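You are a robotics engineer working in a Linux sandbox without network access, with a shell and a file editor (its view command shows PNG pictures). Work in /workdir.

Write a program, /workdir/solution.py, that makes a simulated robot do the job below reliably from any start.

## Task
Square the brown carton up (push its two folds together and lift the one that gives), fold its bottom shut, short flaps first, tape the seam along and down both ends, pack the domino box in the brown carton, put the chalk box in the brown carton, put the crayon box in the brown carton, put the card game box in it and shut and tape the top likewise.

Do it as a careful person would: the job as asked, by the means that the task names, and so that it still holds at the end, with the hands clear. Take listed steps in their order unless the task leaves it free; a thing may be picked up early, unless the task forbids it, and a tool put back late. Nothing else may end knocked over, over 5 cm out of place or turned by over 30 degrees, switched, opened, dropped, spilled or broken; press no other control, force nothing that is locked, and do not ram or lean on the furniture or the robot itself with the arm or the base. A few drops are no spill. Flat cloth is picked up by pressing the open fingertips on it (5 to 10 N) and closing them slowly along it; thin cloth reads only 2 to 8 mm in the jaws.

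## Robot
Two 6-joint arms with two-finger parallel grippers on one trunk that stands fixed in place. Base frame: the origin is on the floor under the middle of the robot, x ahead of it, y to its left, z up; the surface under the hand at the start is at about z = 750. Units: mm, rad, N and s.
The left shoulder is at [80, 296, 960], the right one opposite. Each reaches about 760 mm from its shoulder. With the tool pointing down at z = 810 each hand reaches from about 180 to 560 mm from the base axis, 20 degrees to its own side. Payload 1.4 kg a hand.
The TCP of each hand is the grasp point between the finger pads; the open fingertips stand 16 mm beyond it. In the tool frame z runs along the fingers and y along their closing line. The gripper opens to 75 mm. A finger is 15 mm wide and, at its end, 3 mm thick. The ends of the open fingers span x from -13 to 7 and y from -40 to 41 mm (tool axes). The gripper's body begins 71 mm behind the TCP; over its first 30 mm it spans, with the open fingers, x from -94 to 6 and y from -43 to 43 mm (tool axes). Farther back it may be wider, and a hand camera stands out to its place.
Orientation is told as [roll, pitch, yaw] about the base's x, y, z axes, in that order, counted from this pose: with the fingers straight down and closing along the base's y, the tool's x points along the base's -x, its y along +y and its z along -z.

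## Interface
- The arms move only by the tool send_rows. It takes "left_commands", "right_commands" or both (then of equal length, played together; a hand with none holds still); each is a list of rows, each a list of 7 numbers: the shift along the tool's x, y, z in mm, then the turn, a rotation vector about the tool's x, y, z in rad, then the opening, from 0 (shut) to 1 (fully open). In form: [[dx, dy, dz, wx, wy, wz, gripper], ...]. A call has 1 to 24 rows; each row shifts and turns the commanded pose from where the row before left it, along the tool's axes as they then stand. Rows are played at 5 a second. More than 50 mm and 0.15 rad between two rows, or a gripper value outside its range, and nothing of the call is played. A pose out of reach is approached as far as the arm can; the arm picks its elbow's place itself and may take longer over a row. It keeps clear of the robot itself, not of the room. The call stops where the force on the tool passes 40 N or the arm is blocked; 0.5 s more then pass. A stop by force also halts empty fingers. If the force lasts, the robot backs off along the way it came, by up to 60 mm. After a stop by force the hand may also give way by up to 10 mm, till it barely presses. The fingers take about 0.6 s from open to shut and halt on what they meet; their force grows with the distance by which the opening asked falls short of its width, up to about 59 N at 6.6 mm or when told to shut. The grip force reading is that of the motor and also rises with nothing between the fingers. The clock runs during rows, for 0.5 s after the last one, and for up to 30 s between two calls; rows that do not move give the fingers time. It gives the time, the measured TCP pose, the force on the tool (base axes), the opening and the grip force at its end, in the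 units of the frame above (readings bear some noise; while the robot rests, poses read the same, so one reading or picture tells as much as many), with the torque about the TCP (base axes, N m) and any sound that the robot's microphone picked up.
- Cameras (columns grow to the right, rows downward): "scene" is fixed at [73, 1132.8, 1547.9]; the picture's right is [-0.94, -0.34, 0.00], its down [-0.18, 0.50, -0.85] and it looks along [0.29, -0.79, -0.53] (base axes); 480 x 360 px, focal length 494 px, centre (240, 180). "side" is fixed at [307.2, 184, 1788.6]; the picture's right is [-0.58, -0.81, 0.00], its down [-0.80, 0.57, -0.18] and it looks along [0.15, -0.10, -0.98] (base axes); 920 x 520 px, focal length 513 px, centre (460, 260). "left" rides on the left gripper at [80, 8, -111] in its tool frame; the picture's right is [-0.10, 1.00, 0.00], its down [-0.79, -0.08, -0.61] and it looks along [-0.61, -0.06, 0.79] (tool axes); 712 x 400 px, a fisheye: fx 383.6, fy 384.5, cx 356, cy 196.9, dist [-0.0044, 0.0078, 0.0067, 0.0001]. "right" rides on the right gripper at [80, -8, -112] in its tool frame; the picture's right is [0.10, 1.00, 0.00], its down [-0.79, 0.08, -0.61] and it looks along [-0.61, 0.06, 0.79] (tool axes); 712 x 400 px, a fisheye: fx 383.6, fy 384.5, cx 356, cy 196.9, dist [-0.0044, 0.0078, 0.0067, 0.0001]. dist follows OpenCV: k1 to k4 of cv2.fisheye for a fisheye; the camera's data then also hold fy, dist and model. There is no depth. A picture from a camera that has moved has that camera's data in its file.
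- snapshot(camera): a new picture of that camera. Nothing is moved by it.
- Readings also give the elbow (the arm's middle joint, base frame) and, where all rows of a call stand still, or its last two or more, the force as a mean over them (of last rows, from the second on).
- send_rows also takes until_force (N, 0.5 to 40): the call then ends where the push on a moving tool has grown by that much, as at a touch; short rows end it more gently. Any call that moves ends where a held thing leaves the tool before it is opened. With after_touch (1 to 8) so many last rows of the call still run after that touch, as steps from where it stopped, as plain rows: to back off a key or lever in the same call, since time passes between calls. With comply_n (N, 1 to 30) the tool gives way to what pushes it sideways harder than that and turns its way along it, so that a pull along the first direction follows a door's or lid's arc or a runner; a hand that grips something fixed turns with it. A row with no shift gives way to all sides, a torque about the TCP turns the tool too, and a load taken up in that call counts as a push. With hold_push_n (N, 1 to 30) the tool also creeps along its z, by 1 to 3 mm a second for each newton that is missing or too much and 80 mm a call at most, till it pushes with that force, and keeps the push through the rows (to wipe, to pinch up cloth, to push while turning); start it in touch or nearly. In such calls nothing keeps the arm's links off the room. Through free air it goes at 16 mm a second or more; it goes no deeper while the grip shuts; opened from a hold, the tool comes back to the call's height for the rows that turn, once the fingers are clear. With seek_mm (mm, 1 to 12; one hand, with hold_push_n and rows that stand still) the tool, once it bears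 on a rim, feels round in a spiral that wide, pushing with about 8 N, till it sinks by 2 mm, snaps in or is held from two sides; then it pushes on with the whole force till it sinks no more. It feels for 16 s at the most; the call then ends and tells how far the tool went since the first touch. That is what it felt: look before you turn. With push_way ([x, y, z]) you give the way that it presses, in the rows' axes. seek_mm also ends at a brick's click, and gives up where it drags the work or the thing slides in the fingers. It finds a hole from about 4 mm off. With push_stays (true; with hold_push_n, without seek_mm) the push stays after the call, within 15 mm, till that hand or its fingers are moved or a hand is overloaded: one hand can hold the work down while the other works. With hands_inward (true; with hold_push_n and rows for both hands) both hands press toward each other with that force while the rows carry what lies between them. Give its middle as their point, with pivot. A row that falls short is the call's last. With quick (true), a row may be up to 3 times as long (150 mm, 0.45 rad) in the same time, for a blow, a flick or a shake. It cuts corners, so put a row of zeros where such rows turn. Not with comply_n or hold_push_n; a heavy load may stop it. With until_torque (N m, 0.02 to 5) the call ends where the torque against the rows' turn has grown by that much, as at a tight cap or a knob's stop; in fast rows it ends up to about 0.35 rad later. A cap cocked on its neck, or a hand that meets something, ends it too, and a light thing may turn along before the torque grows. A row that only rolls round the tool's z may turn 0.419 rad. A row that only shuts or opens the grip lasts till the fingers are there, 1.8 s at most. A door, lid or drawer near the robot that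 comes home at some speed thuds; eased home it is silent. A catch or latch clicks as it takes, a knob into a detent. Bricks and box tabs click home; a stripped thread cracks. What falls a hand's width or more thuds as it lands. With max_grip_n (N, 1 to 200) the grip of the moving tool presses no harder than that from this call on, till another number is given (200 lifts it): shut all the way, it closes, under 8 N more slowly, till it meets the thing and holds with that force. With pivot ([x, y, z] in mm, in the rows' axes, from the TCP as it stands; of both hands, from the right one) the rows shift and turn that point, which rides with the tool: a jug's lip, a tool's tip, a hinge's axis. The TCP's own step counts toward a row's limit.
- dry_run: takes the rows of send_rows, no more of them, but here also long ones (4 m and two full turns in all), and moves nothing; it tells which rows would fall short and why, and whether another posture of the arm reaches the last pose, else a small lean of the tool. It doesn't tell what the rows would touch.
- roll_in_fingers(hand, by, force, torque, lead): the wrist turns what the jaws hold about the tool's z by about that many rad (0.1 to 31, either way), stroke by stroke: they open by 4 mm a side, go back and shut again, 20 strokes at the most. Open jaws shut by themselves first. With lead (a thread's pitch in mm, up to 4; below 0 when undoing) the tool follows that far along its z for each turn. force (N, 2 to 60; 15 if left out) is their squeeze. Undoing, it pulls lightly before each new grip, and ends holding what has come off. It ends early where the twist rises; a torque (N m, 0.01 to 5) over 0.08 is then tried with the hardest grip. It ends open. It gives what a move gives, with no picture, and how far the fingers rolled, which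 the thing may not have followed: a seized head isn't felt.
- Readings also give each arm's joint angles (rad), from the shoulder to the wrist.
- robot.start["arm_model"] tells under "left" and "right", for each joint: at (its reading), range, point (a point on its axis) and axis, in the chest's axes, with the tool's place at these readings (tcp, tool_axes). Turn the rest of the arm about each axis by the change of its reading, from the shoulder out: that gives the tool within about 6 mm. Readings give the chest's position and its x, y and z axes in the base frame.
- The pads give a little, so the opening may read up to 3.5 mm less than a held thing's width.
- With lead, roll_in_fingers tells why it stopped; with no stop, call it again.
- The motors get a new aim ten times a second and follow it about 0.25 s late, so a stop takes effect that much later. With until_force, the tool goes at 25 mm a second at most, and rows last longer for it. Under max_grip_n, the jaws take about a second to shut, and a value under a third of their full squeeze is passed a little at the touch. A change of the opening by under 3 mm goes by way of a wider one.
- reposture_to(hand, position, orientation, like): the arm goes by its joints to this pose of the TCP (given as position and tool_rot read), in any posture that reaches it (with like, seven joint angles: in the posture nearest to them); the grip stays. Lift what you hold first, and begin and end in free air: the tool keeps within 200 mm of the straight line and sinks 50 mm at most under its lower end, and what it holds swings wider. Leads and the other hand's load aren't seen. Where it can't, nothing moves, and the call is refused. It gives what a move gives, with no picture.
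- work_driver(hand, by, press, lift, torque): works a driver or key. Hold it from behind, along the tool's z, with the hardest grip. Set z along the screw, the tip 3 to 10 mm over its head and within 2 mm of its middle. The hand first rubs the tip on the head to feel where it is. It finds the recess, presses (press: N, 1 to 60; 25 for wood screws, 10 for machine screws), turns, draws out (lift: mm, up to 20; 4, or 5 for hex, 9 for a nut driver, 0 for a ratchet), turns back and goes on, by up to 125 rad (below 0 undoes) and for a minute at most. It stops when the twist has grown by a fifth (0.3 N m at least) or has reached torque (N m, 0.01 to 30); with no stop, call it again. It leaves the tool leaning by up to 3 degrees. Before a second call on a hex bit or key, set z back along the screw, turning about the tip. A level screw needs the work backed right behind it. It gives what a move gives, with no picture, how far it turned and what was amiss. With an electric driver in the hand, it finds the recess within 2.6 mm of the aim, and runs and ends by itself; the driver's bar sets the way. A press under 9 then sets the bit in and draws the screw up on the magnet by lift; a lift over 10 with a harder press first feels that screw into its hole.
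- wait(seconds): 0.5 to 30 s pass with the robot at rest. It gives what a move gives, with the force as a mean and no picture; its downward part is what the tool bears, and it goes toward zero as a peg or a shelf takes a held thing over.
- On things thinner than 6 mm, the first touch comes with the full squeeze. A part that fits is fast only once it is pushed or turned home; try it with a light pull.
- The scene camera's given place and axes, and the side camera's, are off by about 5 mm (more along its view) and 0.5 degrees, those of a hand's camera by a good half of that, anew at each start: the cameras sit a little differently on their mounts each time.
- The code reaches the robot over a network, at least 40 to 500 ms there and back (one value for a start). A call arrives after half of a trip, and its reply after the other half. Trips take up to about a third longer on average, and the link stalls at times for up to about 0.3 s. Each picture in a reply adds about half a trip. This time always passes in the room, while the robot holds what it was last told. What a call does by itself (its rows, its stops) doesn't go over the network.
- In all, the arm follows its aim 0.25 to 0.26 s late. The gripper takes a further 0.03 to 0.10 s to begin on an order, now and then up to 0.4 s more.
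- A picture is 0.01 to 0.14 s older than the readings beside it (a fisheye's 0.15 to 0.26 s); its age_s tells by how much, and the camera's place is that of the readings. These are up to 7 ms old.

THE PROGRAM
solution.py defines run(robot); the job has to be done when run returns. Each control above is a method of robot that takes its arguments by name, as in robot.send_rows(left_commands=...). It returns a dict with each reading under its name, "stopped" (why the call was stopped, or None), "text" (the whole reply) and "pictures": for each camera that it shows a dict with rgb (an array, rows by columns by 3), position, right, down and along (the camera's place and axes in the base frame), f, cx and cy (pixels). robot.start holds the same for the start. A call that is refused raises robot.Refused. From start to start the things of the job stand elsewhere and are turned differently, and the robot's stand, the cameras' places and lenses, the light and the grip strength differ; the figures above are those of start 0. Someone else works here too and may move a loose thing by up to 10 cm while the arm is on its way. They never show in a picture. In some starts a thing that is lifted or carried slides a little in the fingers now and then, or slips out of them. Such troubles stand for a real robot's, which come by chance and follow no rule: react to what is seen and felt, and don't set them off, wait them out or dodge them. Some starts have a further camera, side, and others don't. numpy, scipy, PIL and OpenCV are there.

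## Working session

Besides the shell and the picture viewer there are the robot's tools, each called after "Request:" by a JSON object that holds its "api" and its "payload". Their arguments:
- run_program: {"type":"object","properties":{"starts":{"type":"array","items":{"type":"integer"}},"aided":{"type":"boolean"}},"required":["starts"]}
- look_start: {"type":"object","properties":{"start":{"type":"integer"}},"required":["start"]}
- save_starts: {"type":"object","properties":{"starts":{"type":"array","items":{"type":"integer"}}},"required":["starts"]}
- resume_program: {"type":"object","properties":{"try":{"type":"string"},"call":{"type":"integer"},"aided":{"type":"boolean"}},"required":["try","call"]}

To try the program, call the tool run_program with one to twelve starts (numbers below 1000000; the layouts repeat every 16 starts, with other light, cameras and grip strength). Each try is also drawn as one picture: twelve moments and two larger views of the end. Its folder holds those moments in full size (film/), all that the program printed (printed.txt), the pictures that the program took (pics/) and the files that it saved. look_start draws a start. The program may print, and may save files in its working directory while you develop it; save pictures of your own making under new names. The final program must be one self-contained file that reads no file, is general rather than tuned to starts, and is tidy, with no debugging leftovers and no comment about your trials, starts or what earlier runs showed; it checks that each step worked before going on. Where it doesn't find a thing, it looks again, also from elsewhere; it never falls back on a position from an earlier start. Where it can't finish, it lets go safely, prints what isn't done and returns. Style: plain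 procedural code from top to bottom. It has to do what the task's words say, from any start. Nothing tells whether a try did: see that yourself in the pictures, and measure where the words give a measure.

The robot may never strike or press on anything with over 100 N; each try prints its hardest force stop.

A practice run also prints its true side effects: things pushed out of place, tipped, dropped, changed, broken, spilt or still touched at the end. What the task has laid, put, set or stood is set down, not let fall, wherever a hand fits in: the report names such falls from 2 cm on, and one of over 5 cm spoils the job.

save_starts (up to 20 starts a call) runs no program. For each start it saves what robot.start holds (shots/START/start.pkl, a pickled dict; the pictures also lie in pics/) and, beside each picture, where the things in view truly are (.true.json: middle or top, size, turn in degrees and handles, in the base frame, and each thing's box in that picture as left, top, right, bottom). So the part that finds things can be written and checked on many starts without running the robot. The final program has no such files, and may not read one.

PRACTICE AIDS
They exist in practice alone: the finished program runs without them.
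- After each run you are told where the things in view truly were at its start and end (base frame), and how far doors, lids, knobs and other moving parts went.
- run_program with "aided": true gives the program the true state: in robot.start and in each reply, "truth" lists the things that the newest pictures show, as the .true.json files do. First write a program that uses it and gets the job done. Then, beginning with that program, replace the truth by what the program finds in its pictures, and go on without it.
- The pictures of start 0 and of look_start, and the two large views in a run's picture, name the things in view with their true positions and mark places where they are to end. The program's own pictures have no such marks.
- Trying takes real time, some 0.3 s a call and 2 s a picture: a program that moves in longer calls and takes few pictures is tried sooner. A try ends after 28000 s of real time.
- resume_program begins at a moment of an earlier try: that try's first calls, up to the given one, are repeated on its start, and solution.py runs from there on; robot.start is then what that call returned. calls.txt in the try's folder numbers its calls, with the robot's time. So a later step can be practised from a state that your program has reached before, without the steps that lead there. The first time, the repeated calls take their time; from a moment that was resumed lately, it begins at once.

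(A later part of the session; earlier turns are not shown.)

Request:
{"api": "run_program", "payload": {"starts": [112,113,114,116,118,122,119,121,127,123]}}

```text
start 112: the program ran to its end; ended at 961 s after 656 calls; force stops 0; side effects: none; picture: runs/061_start112/film.png
truly, at the start (base frame, mm): brown carton middle [480.0, 166.0, 761.0], turned -90.0 degrees; domino box middle [538.0, 413.0, 777.0], turned -88.0 degrees; brown carton inside top [435.0, 166.0, 832.0], turned -90.0 degrees; chalk box middle [390.0, -139.0, 774.0], turned 2.0 degrees; crayon box middle [426.0, 330.0, 773.0], turned -171.0 degrees; card game box middle [562.0, -149.0, 771.0], turned -14.0 degrees; brown carton left bottom flap middle [398.0, 196.0, 767.0], turned to 0.0 degrees (shut 90.0, open 0.0); brown carton front bottom flap middle [394.0, 166.0, 761.0], turned to 0.0 degrees (shut 90.0, open 0.0); brown carton back bottom flap middle [394.0, 26.0, 770.0], turned to 0.0 degrees (shut 90.0, open 0.0); brown carton left wall middle [480.0, 196.0, 767.0], turned to 2.0 degrees (shut 90.0, open 0.0); brown carton back wall middle [480.0, 26.0, 770.0], turned to 178.0 degrees (shut 90.0, open 0.0); black work board middle [480.0, 96.0, 754.0], turned -90.0 degrees; brown carton left top flap middle [563.0, 196.0, 767.0], turned to 0.0 degrees (shut 90.0, open 0.0); brown carton front top flap middle [566.0, 166.0, 761.0], turned to 0.0 degrees (shut 90.0, open 0.0); brown carton back top flap middle [567.0, 26.0, 770.0], turned to 0.0 degrees (shut 90.0, open 0.0); red tape gun middle [489.0, -263.0, 788.0], turned 0.0 degrees
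truly, at the end (base frame, mm): brown carton middle [433.0, 73.0, 811.0], turned -30.0 degrees; brown carton left top flap middle [341.0, 44.0, 858.0], turned to 90.0 degrees (shut 90.0, open 0.0); brown carton left wall middle [309.0, 61.0, 811.0], turned to 89.1 degrees (shut 90.0, open 0.0); brown carton front top flap middle [415.0, 42.0, 862.0], turned to 90.3 degrees (shut 90.0, open 0.0); brown carton back top flap middle [381.0, -22.0, 862.0], turned to 90.2 degrees (shut 90.0, open 0.0); brown carton back wall middle [363.0, -53.0, 811.0], turned to 90.9 degrees (shut 90.0, open 0.0); red tape gun middle [483.0, -265.0, 788.0], turned 1.0 degrees; brown carton right top flap middle [455.0, -23.0, 858.0], turned to 90.0 degrees (shut 90.0, open 0.0); brown carton right wall middle [486.0, -41.0, 811.0], turned to 89.1 degrees (shut 90.0, open 0.0); black work board middle [480.0, 96.0, 754.0], turned -90.0 degrees
truly, parts that move: brown carton left bottom flap turns from 90 (shut) to 0 (open) degrees: 0 at the start, 0 to 141.5 on the way, 89.7 at the end; brown carton front bottom flap turns from 90 (shut) to 0 (open) degrees: 0 at the start, 0 to 90.3 on the way, 90 at the end; brown carton back bottom flap turns from 90 (shut) to 0 (open) degrees: 0 at the start, -0.6 to 90.3 on the way, 90 at the end; brown carton left wall turns from 90 (shut) to 0 (open) degrees: 2 at the start, 2 to 135 on the way, 89.1 at the end; brown carton back wall turns from 90 (shut) to 0 (open) degrees: 178 at the start, 45 to 178 on the way, 90.9 at the end; brown carton left top flap turns from 90 (shut) to 0 (open) degrees: 0 at the start, -0.8 to 140.2 on the way, 90 at the end; brown carton front top flap turns from 90 (shut) to 0 (open) degrees: 0 at the start, -0.1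 to 90.3 on the way, 90.3 at the end; brown carton back top flap turns from 90 (shut) to 0 (open) degrees: 0 at the start, -2 to 90.4 on the way, 90.2 at the end
All steps are done.

start 113: the program ran to its end; ended at 968 s after 680 calls; force stops 0; side effects: none; picture: runs/061_start113/film.png
truly, at the start (base frame, mm): brown carton middle [390.0, -20.0, 761.0], turned -90.0 degrees; domino box middle [510.0, 218.0, 777.0], turned 137.0 degrees; brown carton inside top [345.0, -20.0, 832.0], turned -90.0 degrees; chalk box middle [345.0, -323.0, 774.0], turned 108.0 degrees; crayon box middle [341.0, 237.0, 773.0], turned -31.0 degrees; card game box middle [497.0, -297.0, 771.0], turned -7.0 degrees; brown carton left bottom flap middle [308.0, 10.0, 767.0], turned to 0.0 degrees (shut 90.0, open 0.0); brown carton left wall middle [390.0, 10.0, 767.0], turned to 2.0 degrees (shut 90.0, open 0.0); brown carton front bottom flap middle [304.0, -20.0, 761.0], turned to 0.0 degrees (shut 90.0, open 0.0); brown carton left top flap middle [472.0, 10.0, 767.0], turned to 0.0 degrees (shut 90.0, open 0.0); red tape gun middle [398.0, -450.0, 788.0], turned 0.0 degrees; brown carton front top flap middle [476.0, -20.0, 761.0], turned to 0.0 degrees (shut 90.0, open 0.0); base tier left door middle [343.0, 380.0, 871.0], turned to 0.0 degrees (shut 0.0, open 150.0); black work board middle [390.0, -90.0, 754.0], turned -90.0 degrees; base tier front snap bead middle [453.0, 382.0, 967.0], slid to 0.0 (shut 0.0, open 4.0); base tier door frame middle [453.0, 379.0, 846.0], turned to 90.0 degrees (shut 0.0, open 90.0)
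truly, at the end (base frame, mm): brown carton middle [440.0, 64.0, 811.0], turned -29.0 degrees; brown carton left top flap middle [348.0, 33.0, 858.0], turned to 89.8 degrees (shut 90.0, open 0.0); brown carton left wall middle [317.0, 50.0, 811.0], turned to 89.1 degrees (shut 90.0, open 0.0); brown carton front top flap middle [423.0, 33.0, 862.0], turned to 89.5 degrees (shut 90.0, open 0.0); brown carton back top flap middle [389.0, -31.0, 862.0], turned to 90.2 degrees (shut 90.0, open 0.0); red tape gun middle [402.0, -451.0, 788.0], turned 0.0 degrees; base tier left door middle [343.0, 380.0, 871.0], turned to 0.0 degrees (shut 0.0, open 150.0); base tier front snap bead middle [453.0, 382.0, 967.0], slid to 0.0 (shut 0.0, open 4.0); brown carton right top flap middle [463.0, -32.0, 858.0], turned to 89.8 degrees (shut 90.0, open 0.0); brown carton back wall middle [371.0, -63.0, 811.0], turned to 90.9 degrees (shut 90.0, open 0.0); base tier door frame middle [453.0, 379.0, 846.0], turned to 90.0 degrees (shut 0.0, open 90.0); brown carton right wall middle [494.0, -49.0, 811.0], turned to 89.1 degrees (shut 90.0, open 0.0); black work board middle [390.0, -90.0, 754.0], turned -90.0 degrees
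truly, parts that move: brown carton left bottom flap turns from 90 (shut) to 0 (open) degrees: 0 at the start, 0 to 144.5 on the way, 89.7 at the end; brown carton left wall turns from 90 (shut) to 0 (open) degrees: 2 at the start, 2 to 135 on the way, 89.1 at the end; brown carton front bottom flap turns from 90 (shut) to 0 (open) degrees: 0 at the start, 0 to 90.4 on the way, 90 at the end; brown carton left top flap turns from 90 (shut) to 0 (open) degrees: 0 at the start, 0 to 140.8 on the way, 89.8 at the end; brown carton front top flap turns from 90 (shut) to 0 (open) degrees: 0 at the start, 0 to 90.3 on the way, 89.5 at the end; base tier left door turns from 0 (shut) to 150 (open) degrees: 0 at the start, 0 to 0 on the way, 0 at the end; base tier front snap bead slides from 0 (shut) to 4 (open) mm: 0 at the start, 0 to 0 on the way, 0 at the end; base tier door frame turns from 0 (shut) to 90 (open) degrees: 90 at the start, 90 to 90 on the way, 90 at the end
All steps are done.

start 114: the program ran to its end; ended at 799 s after 518 calls; force stops 0; side effects: none; picture: runs/061_start114/film.png
truly, at the start (base frame, mm): brown carton middle [490.0, 80.0, 761.0], turned -90.0 degrees; domino box middle [629.0, 297.0, 777.0], turned 171.0 degrees; brown carton inside top [445.0, 80.0, 832.0], turned -90.0 degrees; chalk box middle [423.0, -220.0, 774.0], turned 179.0 degrees; crayon box middle [482.0, 348.0, 773.0], turned 139.0 degrees; card game box middle [535.0, -225.0, 771.0], turned 5.0 degrees; brown carton left bottom flap middle [408.0, 110.0, 767.0], turned to 0.0 degrees (shut 90.0, open 0.0); brown carton front bottom flap middle [404.0, 80.0, 761.0], turned to 0.0 degrees (shut 90.0, open 0.0); base tier left door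 middle [436.0, 487.0, 871.0], turned to 0.0 degrees (shut 0.0, open 150.0); brown carton left wall middle [490.0, 110.0, 767.0], turned to 2.0 degrees (shut 90.0, open 0.0); red tape gun middle [499.0, -350.0, 788.0], turned 0.0 degrees; base tier front snap bead middle [545.0, 489.0, 967.0], slid to 0.0 (shut 0.0, open 4.0); brown carton left top flap middle [572.0, 110.0, 767.0], turned to 0.0 degrees (shut 90.0, open 0.0); black work board middle [490.0, 10.0, 754.0], turned -90.0 degrees; base tier door frame middle [545.0, 487.0, 846.0], turned to 90.0 degrees (shut 0.0, open 90.0); brown carton front top flap middle [576.0, 80.0, 761.0], turned to 0.0 degrees (shut 90.0, open 0.0)
truly, at the end (base frame, mm): brown carton middle [364.0, -58.0, 880.0], turned -27.0 degrees; domino box middle [629.0, 297.0, 777.0], turned 171.0 degrees; brown carton inside top [396.0, 6.0, 925.0], turned -27.0 degrees; chalk box middle [351.0, -298.0, 774.0], turned 165.0 degrees; crayon box middle [481.0, 359.0, 773.0], turned -180.0 degrees; card game box middle [570.0, -225.0, 771.0], turned -90.0 degrees; brown carton left bottom flap middle [338.0, 35.0, 927.0], turned to 90.0 degrees (shut 90.0, open 0.0); brown carton left wall middle [307.0, 52.0, 880.0], turned to 88.6 degrees (shut 90.0, open 0.0); brown carton front bottom flap middle [380.0, -26.0, 931.0], turned to 90.3 degrees (shut 90.0, open 0.0); brown carton back bottom flap middle [416.0, 37.0, 931.0], turned to 90.3 degrees (shut 90.0, open 0.0); brown carton back wall middle [432.0, 69.0, 880.0], turned to 91.4 degrees (shut 90.0, open 0.0); brown carton right bottom flap middle [457.0, -23.0, 927.0], turned to 90.0 degrees (shut 90.0, open 0.0); brown carton left top flap middle [307.0, 52.0, 798.0], turned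 to 0.0 degrees (shut 90.0, open 0.0); brown carton front top flap middle [364.0, -57.0, 794.0], turned to 1.4 degrees (shut 90.0, open 0.0); brown carton right wall middle [489.0, -40.0, 880.0], turned to 88.6 degrees (shut 90.0, open 0.0); brown carton back top flap middle [432.0, 70.0, 794.0], turned to -1.2 degrees (shut 90.0, open 0.0)
truly, parts that move: brown carton left bottom flap turns from 90 (shut) to 0 (open) degrees: 0 at the start, 0 to 142.9 on the way, 90 at the end; brown carton front bottom flap turns from 90 (shut) to 0 (open) degrees: 0 at the start, 0 to 90.3 on the way, 90.3 at the end; base tier left door turns from 0 (shut) to 150 (open) degrees: 0 at the start, 0 to 0 on the way, 0 at the end; brown carton left wall turns from 90 (shut) to 0 (open) degrees: 2 at the start, 2 to 135 on the way, 88.6 at the end; base tier front snap bead slides from 0 (shut) to 4 (open) mm: 0 at the start, 0 to 0 on the way, 0 at the end; brown carton left top flap turns from 90 (shut) to 0 (open) degrees: 0 at the start, 0 to 0 on the way, 0 at the end; base tier door frame turns from 0 (shut) to 90 (open) degrees: 90 at the start, 90 to 90 on the way, 90 at the end; brown carton front top flap turns from 90 (shut) to 0 (open) degrees: 0 at the start, 0 to 7.3 on the way, 1.4 at the end
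Gave up (the tape does not lie as it should). Not done: tape the bottom; turn the carton upright; pack the domino box; pack the chalk box; pack the crayon box; pack the card game box; fold the top shut; tape the top; put the tape gun back

start 116: the program ran to its end; ended at 903 s after 617 calls; force stops 0; side effects: none; picture: runs/061_start116/film.png
truly, at the start (base frame, mm): brown carton middle [390.0, 180.0, 761.0], turned -90.0 degrees; domino box middle [539.0, 381.0, 777.0], turned -23.0 degrees; brown carton inside top [345.0, 180.0, 832.0], turned -90.0 degrees; chalk box middle [247.0, -127.0, 774.0], turned -58.0 degrees; crayon box middle [348.0, 376.0, 773.0], turned -96.0 degrees; card game box middle [550.0, 43.0, 771.0], turned -99.0 degrees; brown carton back bottom flap middle [304.0, 40.0, 770.0], turned to 0.0 degrees (shut 90.0, open 0.0); brown carton back wall middle [390.0, 40.0, 770.0], turned to 178.0 degrees (shut 90.0, open 0.0); brown carton left bottom flap middle [308.0, 210.0, 767.0], turned to 0.0 degrees (shut 90.0, open 0.0); black work board middle [390.0, 110.0, 754.0], turned -90.0 degrees; brown carton front bottom flap middle [304.0, 180.0, 761.0], turned to 0.0 degrees (shut 90.0, open 0.0); brown carton left wall middle [390.0, 210.0, 767.0], turned to 2.0 degrees (shut 90.0, open 0.0); brown carton back top flap middle [476.0, 40.0, 770.0], turned to 0.0 degrees (shut 90.0, open 0.0); brown carton left top flap middle [472.0, 210.0, 767.0], turned to 0.0 degrees (shut 90.0, open 0.0); brown carton front top flap middle [476.0, 180.0, 761.0], turned to 0.0 degrees (shut 90.0, open 0.0); red tape gun middle [398.0, -250.0, 788.0], turned 0.0 degrees
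truly, at the end (base frame, mm): brown carton middle [432.0, 72.0, 811.0], turned -30.0 degrees; brown carton left top flap middle [340.0, 42.0, 858.0], turned to 90.0 degrees (shut 90.0, open 0.0); brown carton left wall middle [308.0, 59.0, 811.0], turned to 89.2 degrees (shut 90.0, open 0.0); brown carton front top flap middle [414.0, 41.0, 862.0], turned to 90.3 degrees (shut 90.0, open 0.0); brown carton back top flap middle [380.0, -23.0, 862.0], turned to 90.2 degrees (shut 90.0, open 0.0); red tape gun middle [395.0, -251.0, 788.0], turned -1.0 degrees; brown carton back wall middle [362.0, -54.0, 811.0], turned to 90.8 degrees (shut 90.0, open 0.0); brown carton right top flap middle [454.0, -24.0, 858.0], turned to 90.0 degrees (shut 90.0, open 0.0); black work board middle [390.0, 110.0, 754.0], turned -90.0 degrees
truly, parts that move: brown carton back bottom flap turns from 90 (shut) to 0 (open) degrees: 0 at the start, -0.3 to 90.3 on the way, 90 at the end; brown carton back wall turns from 90 (shut) to 0 (open) degrees: 178 at the start, 45 to 178 on the way, 90.8 at the end; brown carton left bottom flap turns from 90 (shut) to 0 (open) degrees: 0 at the start, 0 to 142.3 on the way, 89.8 at the end; brown carton front bottom flap turns from 90 (shut) to 0 (open) degrees: 0 at the start, 0 to 90.3 on the way, 90 at the end; brown carton left wall turns from 90 (shut) to 0 (open) degrees: 2 at the start, 2 to 135 on the way, 89.2 at the end; brown carton back top flap turns from 90 (shut) to 0 (open) degrees: 0 at the start, -2.1 to 90.3 on the way, 90.2 at the end; brown carton left top flap turns from 90 (shut) to 0 (open) degrees: 0 at the start, -0.6 to 140.8 on the way, 90 at the end; brown carton front top flap turns from 90 (shut) to 0 (open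) degrees: 0 at the start, -0.4 to 90.3 on the way, 90.3 at the end
All steps are done.

start 118: the program ran to its end; ended at 1008 s after 652 calls; force stops 0; side effects: none; picture: runs/061_start118/film.png
truly, at the start (base frame, mm): domino box middle [574.0, 377.0, 777.0], turned -128.0 degrees; brown carton inside top [447.0, 108.0, 832.0], turned -84.0 degrees; chalk box middle [327.0, -137.0, 774.0], turned 112.0 degrees; crayon box middle [377.0, 282.0, 773.0], turned -128.0 degrees; card game box middle [535.0, -175.0, 771.0], turned 5.0 degrees; brown carton back bottom flap middle [420.0, -36.0, 770.0], turned to 0.0 degrees (shut 90.0, open 0.0); brown carton right bottom flap middle [427.0, -66.0, 763.0], turned to -0.0 degrees (shut 90.0, open 0.0); brown carton left bottom flap middle [406.0, 133.0, 767.0], turned to 0.0 degrees (shut 90.0, open 0.0); brown carton front bottom flap middle [406.0, 103.0, 761.0], turned to 0.0 degrees (shut 90.0, open 0.0); brown carton back wall middle [506.0, -27.0, 770.0], turned to 178.0 degrees (shut 90.0, open 0.0); brown carton right wall middle [509.0, -57.0, 763.0], turned to 2.0 degrees (shut 90.0, open 0.0); black work board middle [490.0, 60.0, 754.0], turned -90.0 degrees; brown carton left wall middle [488.0, 142.0, 767.0], turned to 2.0 degrees (shut 90.0, open 0.0); brown carton back top flap middle [592.0, -18.0, 770.0], turned to 0.0 degrees (shut 90.0, open 0.0); brown carton right top flap middle [591.0, -48.0, 763.0], turned to -0.0 degrees (shut 90.0, open 0.0); brown carton left top flap middle [570.0, 151.0, 767.0], turned to 0.0 degrees (shut 90.0, open 0.0)
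truly, at the end (base frame, mm): brown carton middle [441.0, 86.0, 811.0], turned -29.0 degrees; brown carton left top flap middle [349.0, 55.0, 858.0], turned to 90.0 degrees (shut 90.0, open 0.0); brown carton left wall middle [318.0, 72.0, 811.0], turned to 89.1 degrees (shut 90.0, open 0.0); brown carton front top flap middle [423.0, 54.0, 862.0], turned to 90.3 degrees (shut 90.0, open 0.0); brown carton back top flap middle [390.0, -10.0, 862.0], turned to 90.2 degrees (shut 90.0, open 0.0); brown carton right top flap middle [464.0, -10.0, 858.0], turned to 90.0 degrees (shut 90.0, open 0.0); brown carton back wall middle [372.0, -41.0, 811.0], turned to 90.9 degrees (shut 90.0, open 0.0); red tape gun middle [499.0, -301.0, 788.0], turned 0.0 degrees; brown carton right wall middle [495.0, -28.0, 811.0], turned to 89.1 degrees (shut 90.0, open 0.0); black work board middle [490.0, 60.0, 754.0], turned -90.0 degrees
truly, parts that move: brown carton back bottom flap turns from 90 (shut) to 0 (open) degrees: 0 at the start, -1.5 to 90.3 on the way, 90 at the end; brown carton right bottom flap turns from 90 (shut) to 0 (open) degrees: -0 at the start, -0 to 142.2 on the way, 89.7 at the end; brown carton left bottom flap turns from 90 (shut) to 0 (open) degrees: 0 at the start, 0 to 142.7 on the way, 89.7 at the end; brown carton front bottom flap turns from 90 (shut) to 0 (open) degrees: 0 at the start, -1.5 to 90.3 on the way, 90 at the end; brown carton back wall turns from 90 (shut) to 0 (open) degrees: 178 at the start, 45 to 178 on the way, 90.9 at the end; brown carton right wall turns from 90 (shut) to 0 (open) degrees: 2 at the start, 2 to 135 on the way, 89.1 at the end; brown carton left wall turns from 90 (shut) to 0 (open) degrees: 2 at the start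, 2 to 135 on the way, 89.1 at the end; brown carton back top flap turns from 90 (shut) to 0 (open) degrees: 0 at the start, -1.6 to 90.4 on the way, 90.2 at the end
All steps are done.

start 122: the program ran to its end; ended at 1035 s after 647 calls; force stops 0; side effects: none; picture: runs/061_start122/film.png
truly, at the start (base frame, mm): brown carton middle [440.0, 80.0, 761.0], turned -90.0 degrees; domino box middle [600.0, 174.0, 777.0], turned 98.0 degrees; brown carton inside top [395.0, 80.0, 832.0], turned -90.0 degrees; chalk box middle [350.0, -225.0, 774.0], turned 2.0 degrees; crayon box middle [330.0, 230.0, 773.0], turned 163.0 degrees; card game box middle [485.0, -225.0, 771.0], turned 5.0 degrees; brown carton back bottom flap middle [354.0, -60.0, 770.0], turned to 0.0 degrees (shut 90.0, open 0.0); brown carton back wall middle [440.0, -60.0, 770.0], turned to 178.0 degrees (shut 90.0, open 0.0); brown carton left bottom flap middle [358.0, 110.0, 767.0], turned to 0.0 degrees (shut 90.0, open 0.0); brown carton front bottom flap middle [354.0, 80.0, 761.0], turned to 0.0 degrees (shut 90.0, open 0.0); black work board middle [440.0, 10.0, 754.0], turned -90.0 degrees; brown carton left wall middle [440.0, 110.0, 767.0], turned to 2.0 degrees (shut 90.0, open 0.0); brown carton back top flap middle [526.0, -60.0, 770.0], turned to 0.0 degrees (shut 90.0, open 0.0); brown carton left top flap middle [522.0, 110.0, 767.0], turned to 0.0 degrees (shut 90.0, open 0.0); red tape gun middle [449.0, -350.0, 788.0], turned 0.0 degrees; brown carton front top flap middle [526.0, 80.0, 761.0], turned to 0.0 degrees (shut 90.0, open 0.0)
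truly, at the end (base frame, mm): brown carton middle [440.0, 94.0, 811.0], turned -28.0 degrees; brown carton left top flap middle [348.0, 62.0, 858.0], turned to 90.0 degrees (shut 90.0, open 0.0); brown carton left wall middle [316.0, 78.0, 811.0], turned to 89.4 degrees (shut 90.0, open 0.0); brown carton front top flap middle [423.0, 62.0, 862.0], turned to 90.3 degrees (shut 90.0, open 0.0); brown carton back top flap middle [390.0, -2.0, 862.0], turned to 90.1 degrees (shut 90.0, open 0.0); red tape gun middle [450.0, -352.0, 788.0], turned 0.0 degrees; brown carton right top flap middle [464.0, -1.0, 858.0], turned to 90.0 degrees (shut 90.0, open 0.0); brown carton back wall middle [373.0, -34.0, 811.0], turned to 90.6 degrees (shut 90.0, open 0.0); black work board middle [440.0, 10.0, 754.0], turned -90.0 degrees; brown carton right wall middle [496.0, -18.0, 811.0], turned to 89.4 degrees (shut 90.0, open 0.0); base tier left door middle [386.0, 487.0, 871.0], turned to 0.0 degrees (shut 0.0, open 150.0)
truly, parts that move: brown carton back bottom flap turns from 90 (shut) to 0 (open) degrees: 0 at the start, -0.1 to 90.3 on the way, 90 at the end; brown carton back wall turns from 90 (shut) to 0 (open) degrees: 178 at the start, 45 to 178 on the way, 90.6 at the end; brown carton left bottom flap turns from 90 (shut) to 0 (open) degrees: 0 at the start, 0 to 139.8 on the way, 89.7 at the end; brown carton front bottom flap turns from 90 (shut) to 0 (open) degrees: 0 at the start, 0 to 90.4 on the way, 90 at the end; brown carton left wall turns from 90 (shut) to 0 (open) degrees: 2 at the start, 2 to 135 on the way, 89.4 at the end; brown carton back top flap turns from 90 (shut) to 0 (open) degrees: 0 at the start, -1.9 to 90.4 on the way, 90.1 at the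 end; brown carton left top flap turns from 90 (shut) to 0 (open) degrees: 0 at the start, 0 to 138.2 on the way, 90 at the end; brown carton front top flap turns from 90 (shut) to 0 (open) degrees: 0 at the start, -0.2 to 90.3 on the way, 90.3 at the end
All steps are done.

start 119: the program ran to its end; ended at 886 s after 589 calls; force stops 0; side effects: none; picture: runs/061_start119/film.png
truly, at the start (base frame, mm): brown carton middle [331.0, 82.0, 761.0], turned -96.0 degrees; domino box middle [533.0, 178.0, 777.0], turned 82.0 degrees; brown carton inside top [287.0, 86.0, 832.0], turned -96.0 degrees; chalk box middle [288.0, -311.0, 774.0], turned -109.0 degrees; crayon box middle [433.0, 246.0, 773.0], turned 30.0 degrees; card game box middle [495.0, -323.0, 771.0], turned -69.0 degrees; base tier left snap bead middle [212.0, 588.0, 967.0], slid to 0.0 (shut 0.0, open 4.0); base tier left side panel middle [210.0, 588.0, 872.0], turned to 90.0 degrees (shut 0.0, open 90.0); base tier left door middle [336.0, 387.0, 871.0], turned to 0.0 degrees (shut 0.0, open 150.0); base tier front snap bead middle [445.0, 389.0, 967.0], slid to 0.0 (shut 0.0, open 4.0); brown carton back bottom flap middle [230.0, -48.0, 770.0], turned to 0.0 degrees (shut 90.0, open 0.0); brown carton back wall middle [316.0, -57.0, 770.0], turned to 178.0 degrees (shut 90.0, open 0.0); base tier door frame middle [445.0, 387.0, 846.0], turned to 90.0 degrees (shut 0.0, open 90.0); brown carton back top flap middle [402.0, -67.0, 770.0], turned to 0.0 degrees (shut 90.0, open 0.0); black work board middle [390.0, -90.0, 754.0], turned -90.0 degrees; brown carton front bottom flap middle [245.0, 91.0, 761.0], turned to 0.0 degrees (shut 90.0, open 0.0)
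truly, at the end (base frame, mm): brown carton middle [441.0, 62.0, 811.0], turned -28.0 degrees; brown carton left top flap middle [349.0, 31.0, 858.0], turned to 89.8 degrees (shut 90.0, open 0.0); brown carton left wall middle [318.0, 47.0, 811.0], turned to 89.5 degrees (shut 90.0, open 0.0); brown carton front top flap middle [424.0, 31.0, 862.0], turned to 89.9 degrees (shut 90.0, open 0.0); brown carton back top flap middle [390.0, -33.0, 862.0], turned to 90.2 degrees (shut 90.0, open 0.0); red tape gun middle [403.0, -452.0, 788.0], turned 0.0 degrees; base tier left door middle [336.0, 387.0, 871.0], turned to 0.0 degrees (shut 0.0, open 150.0); base tier front snap bead middle [445.0, 389.0, 967.0], slid to 0.0 (shut 0.0, open 4.0); brown carton right top flap middle [465.0, -33.0, 858.0], turned to 89.8 degrees (shut 90.0, open 0.0); brown carton back wall middle [374.0, -64.0, 811.0], turned to 90.5 degrees (shut 90.0, open 0.0); base tier door frame middle [445.0, 387.0, 846.0], turned to 90.0 degrees (shut 0.0, open 90.0); brown carton right wall middle [497.0, -49.0, 811.0], turned to 89.5 degrees (shut 90.0, open 0.0); black work board middle [390.0, -90.0, 754.0], turned -90.0 degrees
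truly, parts that move: base tier left snap bead slides from 0 (shut) to 4 (open) mm: 0 at the start, 0 to 0 on the way, 0 at the end; base tier left side panel turns from 0 (shut) to 90 (open) degrees: 90 at the start, 90 to 90 on the way, 90 at the end; base tier left door turns from 0 (shut) to 150 (open) degrees: 0 at the start, 0 to 0 on the way, 0 at the end; base tier front snap bead slides from 0 (shut) to 4 (open) mm: 0 at the start, 0 to 0 on the way, 0 at the end; brown carton back bottom flap turns from 90 (shut) to 0 (open) degrees: 0 at the start, 0 to 90.3 on the way, 90 at the end; brown carton back wall turns from 90 (shut) to 0 (open) degrees: 178 at the start, 45 to 178 on the way, 90.5 at the end; base tier door frame turns from 0 (shut) to 90 (open) degrees: 90 at the start, 90 to 90 on the way, 90 at the end; brown carton back top flap turns from 90 (shut) to 0 (open) degrees: 0 at the start, -1.9 to 90.4 on the way, 90.2 at the end
All steps are done.

start 121: the program ran to its end; ended at 1182 s after 624 calls; force stops 0; side effects: none; picture: runs/061_start121/film.png
truly, at the start (base frame, mm): brown carton middle [390.0, 80.0, 761.0], turned -90.0 degrees; domino box middle [513.0, 315.0, 777.0], turned -111.0 degrees; brown carton inside top [345.0, 80.0, 832.0], turned -90.0 degrees; chalk box middle [235.0, -83.0, 774.0], turned -96.0 degrees; crayon box middle [234.0, 249.0, 773.0], turned 110.0 degrees; card game box middle [515.0, -232.0, 771.0], turned 25.0 degrees; brown carton back bottom flap middle [304.0, -60.0, 770.0], turned to 0.0 degrees (shut 90.0, open 0.0); brown carton left bottom flap middle [308.0, 110.0, 767.0], turned to 0.0 degrees (shut 90.0, open 0.0); brown carton back wall middle [390.0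, -60.0, 770.0], turned to 178.0 degrees (shut 90.0, open 0.0); brown carton left wall middle [390.0, 110.0, 767.0], turned to 2.0 degrees (shut 90.0, open 0.0); brown carton front bottom flap middle [304.0, 80.0, 761.0], turned to 0.0 degrees (shut 90.0, open 0.0); black work board middle [390.0, 10.0, 754.0], turned -90.0 degrees; brown carton left top flap middle [472.0, 110.0, 767.0], turned to 0.0 degrees (shut 90.0, open 0.0); base tier left door middle [358.0, 484.0, 871.0], turned to 0.0 degrees (shut 0.0, open 150.0); base tier front snap bead middle [467.0, 485.0, 967.0], slid to 0.0 (shut 0.0, open 4.0); brown carton back top flap middle [476.0, -60.0, 770.0], turned to 0.0 degrees (shut 90.0, open 0.0)
truly, at the end (base frame, mm): brown carton middle [436.0, 75.0, 811.0], turned -30.0 degrees; brown carton left top flap middle [344.0, 45.0, 858.0], turned to 90.0 degrees (shut 90.0, open 0.0); brown carton left wall middle [313.0, 62.0, 811.0], turned to 89.0 degrees (shut 90.0, open 0.0); brown carton front top flap middle [418.0, 44.0, 862.0], turned to 90.3 degrees (shut 90.0, open 0.0); red tape gun middle [397.0, -351.0, 788.0], turned 0.0 degrees; brown carton back top flap middle [384.0, -20.0, 862.0], turned to 90.1 degrees (shut 90.0, open 0.0); brown carton right top flap middle [458.0, -22.0, 858.0], turned to 90.0 degrees (shut 90.0, open 0.0); brown carton back wall middle [367.0, -51.0, 811.0], turned to 91.0 degrees (shut 90.0, open 0.0); black work board middle [390.0, 10.0, 754.0], turned -90.0 degrees; base tier left door middle [358.0, 484.0, 871.0], turned to 0.0 degrees (shut 0.0, open 150.0); brown carton right wall middle [490.0, -39.0, 811.0], turned to 89.0 degrees (shut 90.0, open 0.0); base tier front snap bead middle [467.0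, 485.0, 967.0], slid to 0.0 (shut 0.0, open 4.0)
truly, parts that move: brown carton back bottom flap turns from 90 (shut) to 0 (open) degrees: 0 at the start, -1.1 to 90.3 on the way, 90 at the end; brown carton left bottom flap turns from 90 (shut) to 0 (open) degrees: 0 at the start, 0 to 142.6 on the way, 89.7 at the end; brown carton back wall turns from 90 (shut) to 0 (open) degrees: 178 at the start, 45 to 178 on the way, 91 at the end; brown carton left wall turns from 90 (shut) to 0 (open) degrees: 2 at the start, 2 to 135 on the way, 89 at the end; brown carton front bottom flap turns from 90 (shut) to 0 (open) degrees: 0 at the start, 0 to 90.4 on the way, 90 at the end; brown carton left top flap turns from 90 (shut) to 0 (open) degrees: 0 at the start, -0.6 to 140.8 on the way, 90 at the end; base tier left door turns from 0 (shut) to 150 (open) degrees: 0 at the start, 0 to 0 on the way, 0 at the end; base tier front snap bead slides from 0 (shut) to 4 (open) mm: 0 at the start, 0 to 0 on the way, 0 at the end
All steps are done.

start 127: the program ran to its end; ended at 718 s after 520 calls; force stops 0; side effects: none; picture: runs/061_start127/film.png
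truly, at the start (base frame, mm): brown carton middle [390.0, 30.0, 761.0], turned -90.0 degrees; domino box middle [478.0, 226.0, 777.0], turned -77.0 degrees; brown carton inside top [345.0, 30.0, 832.0], turned -90.0 degrees; chalk box middle [213.0, -34.0, 774.0], turned -99.0 degrees; crayon box middle [359.0, 306.0, 773.0], turned 55.0 degrees; card game box middle [435.0, -275.0, 771.0], turned 5.0 degrees; brown carton back bottom flap middle [304.0, -110.0, 770.0], turned to 0.0 degrees (shut 90.0, open 0.0); brown carton back wall middle [390.0, -110.0, 770.0], turned to 178.0 degrees (shut 90.0, open 0.0); black work board middle [390.0, -40.0, 754.0], turned -90.0 degrees; base tier left door middle [336.0, 437.0, 871.0], turned to 0.0 degrees (shut 0.0, open 150.0); base tier front snap bead middle [445.0, 439.0, 967.0], slid to 0.0 (shut 0.0, open 4.0); brown carton front bottom flap middle [304.0, 30.0, 761.0], turned to 0.0 degrees (shut 90.0, open 0.0); brown carton back top flap middle [476.0, -110.0, 770.0], turned to 0.0 degrees (shut 90.0, open 0.0); brown carton left bottom flap middle [308.0, 60.0, 767.0], turned to 0.0 degrees (shut 90.0, open 0.0); brown carton left wall middle [390.0, 60.0, 767.0], turned to 2.0 degrees (shut 90.0, open 0.0); base tier door frame middle [445.0, 437.0, 846.0], turned to 90.0 degrees (shut 0.0, open 90.0)
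truly, at the end (base frame, mm): brown carton middle [478.0, 17.0, 811.0], turned -90.0 degrees; domino box middle [406.0, 75.0, 784.0], turned 1.0 degrees; brown carton inside top [406.0, 17.0, 767.0], turned -90.0 degrees; chalk box middle [231.0, -229.0, 774.0], turned 105.0 degrees; crayon box middle [359.0, 306.0, 773.0], turned 55.0 degrees; card game box middle [531.0, -258.0, 771.0], turned 60.0 degrees; brown carton back top flap middle [335.0, 16.0, 898.0], turned to 1.1 degrees (shut 90.0, open 0.0); brown carton left top flap middle [407.0, 118.0, 894.0], turned to 0.0 degrees (shut 90.0, open 0.0); brown carton right top flap middle [405.0, -85.0, 894.0], turned to -0.0 degrees (shut 90.0, open 0.0); brown carton back wall middle [334.0, 16.0, 811.0], turned to 90.9 degrees (shut 90.0, open 0.0); brown carton left wall middle [407.0, 118.0, 811.0], turned to 89.1 degrees (shut 90.0, open 0.0); brown carton right wall middle [405.0, -85.0, 811.0], turned to 89.1 degrees (shut 90.0, open 0.0); brown carton front top flap middle [477.0, 17.0, 898.0], turned to 0.9 degrees (shut 90.0, open 0.0); brown carton left bottom flap middle [407.0, 83.0, 765.0], turned to 89.9 degrees (shut 90.0, open 0.0); base tier left door middle [336.0, 437.0, 871.0], turned to 0.0 degrees (shut 0.0, open 150.0); brown carton right bottom flap middle [405.0, -50.0, 765.0], turned to 89.9 degrees (shut 90.0, open 0.0)
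truly, parts that move: brown carton back bottom flap turns from 90 (shut) to 0 (open) degrees: 0 at the start, -1 to 90.3 on the way, 90 at the end; brown carton back wall turns from 90 (shut) to 0 (open) degrees: 178 at the start, 45 to 178 on the way, 90.9 at the end; base tier left door turns from 0 (shut) to 150 (open) degrees: 0 at the start, 0 to 0 on the way, 0 at the end; base tier front snap bead slides from 0 (shut) to 4 (open) mm: 0 at the start, 0 to 0 on the way, 0 at the end; brown carton front bottom flap turns from 90 (shut) to 0 (open) degrees: 0 at the start, 0 to 90.4 on the way, 90.2 at the end; brown carton back top flap turns from 90 (shut) to 0 (open) degrees: 0 at the start, -2.6 to 1.1 on the way, 1.1 at the end; brown carton left bottom flap turns from 90 (shut) to 0 (open) degrees: 0 at the start, 0 to 140.6 on the way, 89.9 at the end; brown carton left wall turns from 90 (shut) to 0 (open) degrees: 2 at the start, 2 to 135 on the way, 89.1 at the end
Gave up (the chalk box could not be gripped). Not done: pack the chalk box; pack the crayon box; pack the card game box; fold the top shut; tape the top; put the tape gun back

start 123: the program ran to its end; ended at 864 s after 592 calls; force stops 0; side effects: none; picture: runs/061_start123/film.png
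truly, at the start (base frame, mm): brown carton middle [490.0, 130.0, 761.0], turned -90.0 degrees; domino box middle [580.0, 341.0, 777.0], turned 95.0 degrees; brown carton inside top [445.0, 130.0, 832.0], turned -90.0 degrees; chalk box middle [337.0, 72.0, 774.0], turned -93.0 degrees; crayon box middle [380.0, 378.0, 773.0], turned -120.0 degrees; card game box middle [652.0, -99.0, 771.0], turned -81.0 degrees; brown carton back bottom flap middle [404.0, -10.0, 770.0], turned to 0.0 degrees (shut 90.0, open 0.0); brown carton front bottom flap middle [404.0, 130.0, 761.0], turned to 0.0 degrees (shut 90.0, open 0.0); brown carton left bottom flap middle [408.0, 160.0, 767.0], turned to 0.0 degrees (shut 90.0, open 0.0); brown carton back wall middle [490.0, -10.0, 770.0], turned to 178.0 degrees (shut 90.0, open 0.0); black work board middle [490.0, 60.0, 754.0], turned -90.0 degrees; brown carton left wall middle [490.0, 160.0, 767.0], turned to 2.0 degrees (shut 90.0, open 0.0); base tier left door middle [437.0, 527.0, 871.0], turned to 0.0 degrees (shut 0.0, open 150.0); brown carton back top flap middle [576.0, -10.0, 770.0], turned to 0.0 degrees (shut 90.0, open 0.0); brown carton left top flap middle [572.0, 160.0, 767.0], turned to 0.0 degrees (shut 90.0, open 0.0); base tier front snap bead middle [546.0, 530.0, 967.0], slid to 0.0 (shut 0.0, open 4.0)
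truly, at the end (base frame, mm): brown carton middle [440.0, 81.0, 811.0], turned -29.0 degrees; brown carton left top flap middle [348.0, 51.0, 858.0], turned to 90.0 degrees (shut 90.0, open 0.0); brown carton left wall middle [317.0, 68.0, 811.0], turned to 89.2 degrees (shut 90.0, open 0.0); brown carton front top flap middle [422.0, 50.0, 862.0], turned to 90.3 degrees (shut 90.0, open 0.0); brown carton back top flap middle [388.0, -14.0, 862.0], turned to 90.2 degrees (shut 90.0, open 0.0); brown carton right top flap middle [463.0, -15.0, 858.0], turned to 90.0 degrees (shut 90.0, open 0.0); brown carton back wall middle [371.0, -45.0, 811.0], turned to 90.8 degrees (shut 90.0, open 0.0); red tape gun middle [501.0, -300.0, 788.0], turned 0.0 degrees; brown carton right wall middle [494.0, -32.0, 811.0], turned to 89.2 degrees (shut 90.0, open 0.0); black work board middle [490.0, 60.0, 754.0], turned -90.0 degrees
truly, parts that move: brown carton back bottom flap turns from 90 (shut) to 0 (open) degrees: 0 at the start, -0.4 to 90.3 on the way, 90 at the end; brown carton front bottom flap turns from 90 (shut) to 0 (open) degrees: 0 at the start, 0 to 90.4 on the way, 90 at the end; brown carton left bottom flap turns from 90 (shut) to 0 (open) degrees: 0 at the start, 0 to 140.2 on the way, 89.7 at the end; brown carton back wall turns from 90 (shut) to 0 (open) degrees: 178 at the start, 45 to 178 on the way, 90.8 at the end; brown carton left wall turns from 90 (shut) to 0 (open) degrees: 2 at the start, 2 to 135 on the way, 89.2 at the end; base tier left door turns from 0 (shut) to 150 (open) degrees: 0 at the start, 0 to 0 on the way, 0 at the end; brown carton back top flap turns from 90 (shut) to 0 (open) degrees: 0 at the start, -1.8 to 90.4 on the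 way, 90.2 at the end; brown carton left top flap turns from 90 (shut) to 0 (open) degrees: 0 at the start, 0 to 140.8 on the way, 90 at the end
All steps are done.
```

```bash
cd /workdir; ls runs/061_start114 runs/061_start114/pics | tr '\n' ' ' | cut -c1-1800; python3 - <<'E'
import cv2,glob,numpy as np
fs=sorted(glob.glob('/workdir/runs/061_start114/pics/*.png'),key=lambda f:int(f.split('/')[-1].split('_')[0]))[-5:]
ims=[cv2.resize(cv2.imread(f),(712,400)) for f in fs]
for f,i in zip(fs,ims): cv2.putText(i,f.split('/')[-1],(5,15),0,.5,(255,255,255))
ims.append(ims[0]*0)
cv2.imwrite('/workdir/v/a.png',np.vstack([np.hstack(ims[k:k+2]) for k in (0,2,4)]))
E
```

```text
runs/061_start114: calls.txt film film.png pics printed.txt solution.py  runs/061_start114/pics: 000_left.json 000_left.png 000_right.json 000_right.png 000_scene.json 000_scene.png 000_side.json 000_side.png 003_left.json 003_left.png 004_right.json 004_right.png 008_left.json 008_left.png 009_right.json 009_right.png 011_scene.json 011_scene.png 012_side.json 012_side.png 015_left.json 015_left.png 016_right.json 016_right.png 020_left.json 020_left.png 021_right.json 021_right.png 026_right.json 026_right.png 027_scene.json 027_scene.png 028_side.json 028_side.png 033_right.json 033_right.png 034_scene.json 034_scene.png 035_side.json 035_side.png 050_left.json 050_left.png 051_right.json 051_right.png 052_scene.json 052_scene.png 053_side.json 053_side.png 058_right.json 058_right.png 059_scene.json 059_scene.png 060_side.json 060_side.png 063_right.json 063_right.png 064_scene.json 064_scene.png 065_side.json 065_side.png 079_left.json 079_left.png 080_right.json 080_right.png 081_scene.json 081_scene.png 082_side.json 082_side.png 087_left.json 087_left.png 088_scene.json 088_scene.png 089_side.json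 089_side.png 093_left.json 093_left.png 094_scene.json 094_scene.png 095_side.json 095_side.png 111_left.json 111_left.png 112_right.json 112_right.png 113_scene.json 113_scene.png 114_side.json 114_side.png 119_right.json 119_right.png 120_scene.json 120_scene.png 121_side.json 121_side.png 127_right.json 127_right.png 128_scene.json 128_scene.png 129_side.json 129_side.png 143_left.json 143_left.png 144_right.json 144_right.png 145_scene.json 145_scene.png 146_side.json 146_side.png 150_left.json 150_left.png 151_right.json 151_right.png 152_scene.json 152_scene.png 153_side.json 153_side.png 163_left.json 163_left.png 164_right.json 164_right.png 165_scene.json 165_
```

View /workdir/runs/061_start114/film.png

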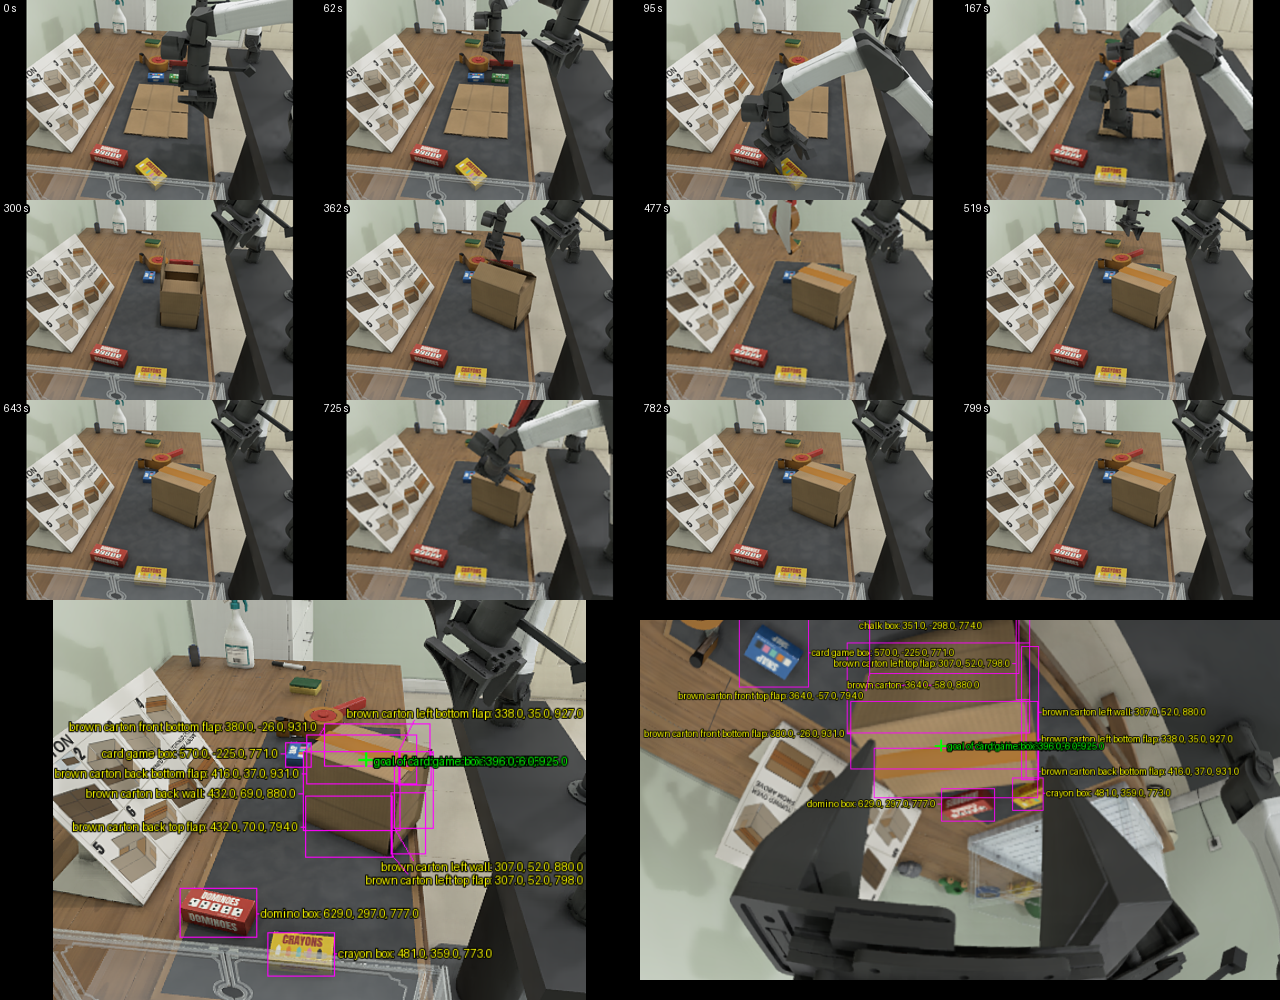

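```bash
cd /workdir; ls runs/061_start114/pics/*.png | sed 's/.*\///' | awk -F_ '$1>290' | tr '\n' ' '; python3 - <<'E'
import cv2,glob,numpy as np
fs=sorted(glob.glob('/workdir/runs/061_start114/pics/*.png'),key=lambda f:int(f.split('/')[-1].split('_')[0]))
ks=[k for k in range(1,len(fs)-1) if 'right' in fs[k] and 'side' in fs[k-1] and 'left' in fs[k+1] and int(fs[k].split('/')[-1][:3])>290]
ks+= [len(fs)-1]
ims=[]
for k in ks[:1]+ks[-1:]:
  for f in (fs[k-4],fs[k]):
    i=cv2.imread(f); cv2.putText(i,f.split('/')[-1],(5,15),0,.5,(255,255,255)); ims.append(i)
cv2.imwrite('/workdir/v/a.png',np.vstack([np.hstack(ims[k:k+2]) for k in (0,2)]))
E
```

```text
291_scene.png 292_side.png 297_right.png 298_scene.png 299_side.png 308_left.png 309_right.png 310_scene.png 311_side.png 356_left.png 357_right.png 358_scene.png 359_side.png 362_right.png 365_left.png 366_right.png 367_scene.png 368_side.png 370_left.png 371_right.png 372_scene.png 373_side.png 377_right.png 378_scene.png 379_side.png 387_right.png 388_scene.png 389_side.png 398_left.png 399_right.png 400_scene.png 401_side.png 446_left.png 447_right.png 448_scene.png 449_side.png 452_right.png 455_left.png 456_right.png 457_scene.png 458_side.png 460_left.png 461_right.png 462_scene.png 463_side.png 467_right.png 468_scene.png 469_side.png 475_right.png 476_scene.png 477_side.png 486_left.png 487_right.png 488_scene.png 489_side.png 532_left.png 533_right.png 534_scene.png 535_side.png 538_right.png 541_left.png 542_right.png 543_scene.png 544_side.png 546_left.png 547_right.png 548_scene.png 549_side.png Traceback (most recent call last):
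  File "<stdin>", line 9, in <module>
    return _nx.concatenate(arrs, 0, dtype=dtype, casting=casting)
           ~~~~~~~~~~~~~~~^^^^^^^^^^^^^^^^^^^^^^^^^^^^^^^^^^^^^^^
ValueError: all the input array dimensions except for the concatenation axis must match exactly, but along dimension 1, the array at index 0 has size 1424 and the array at index 1 has size 1840
```

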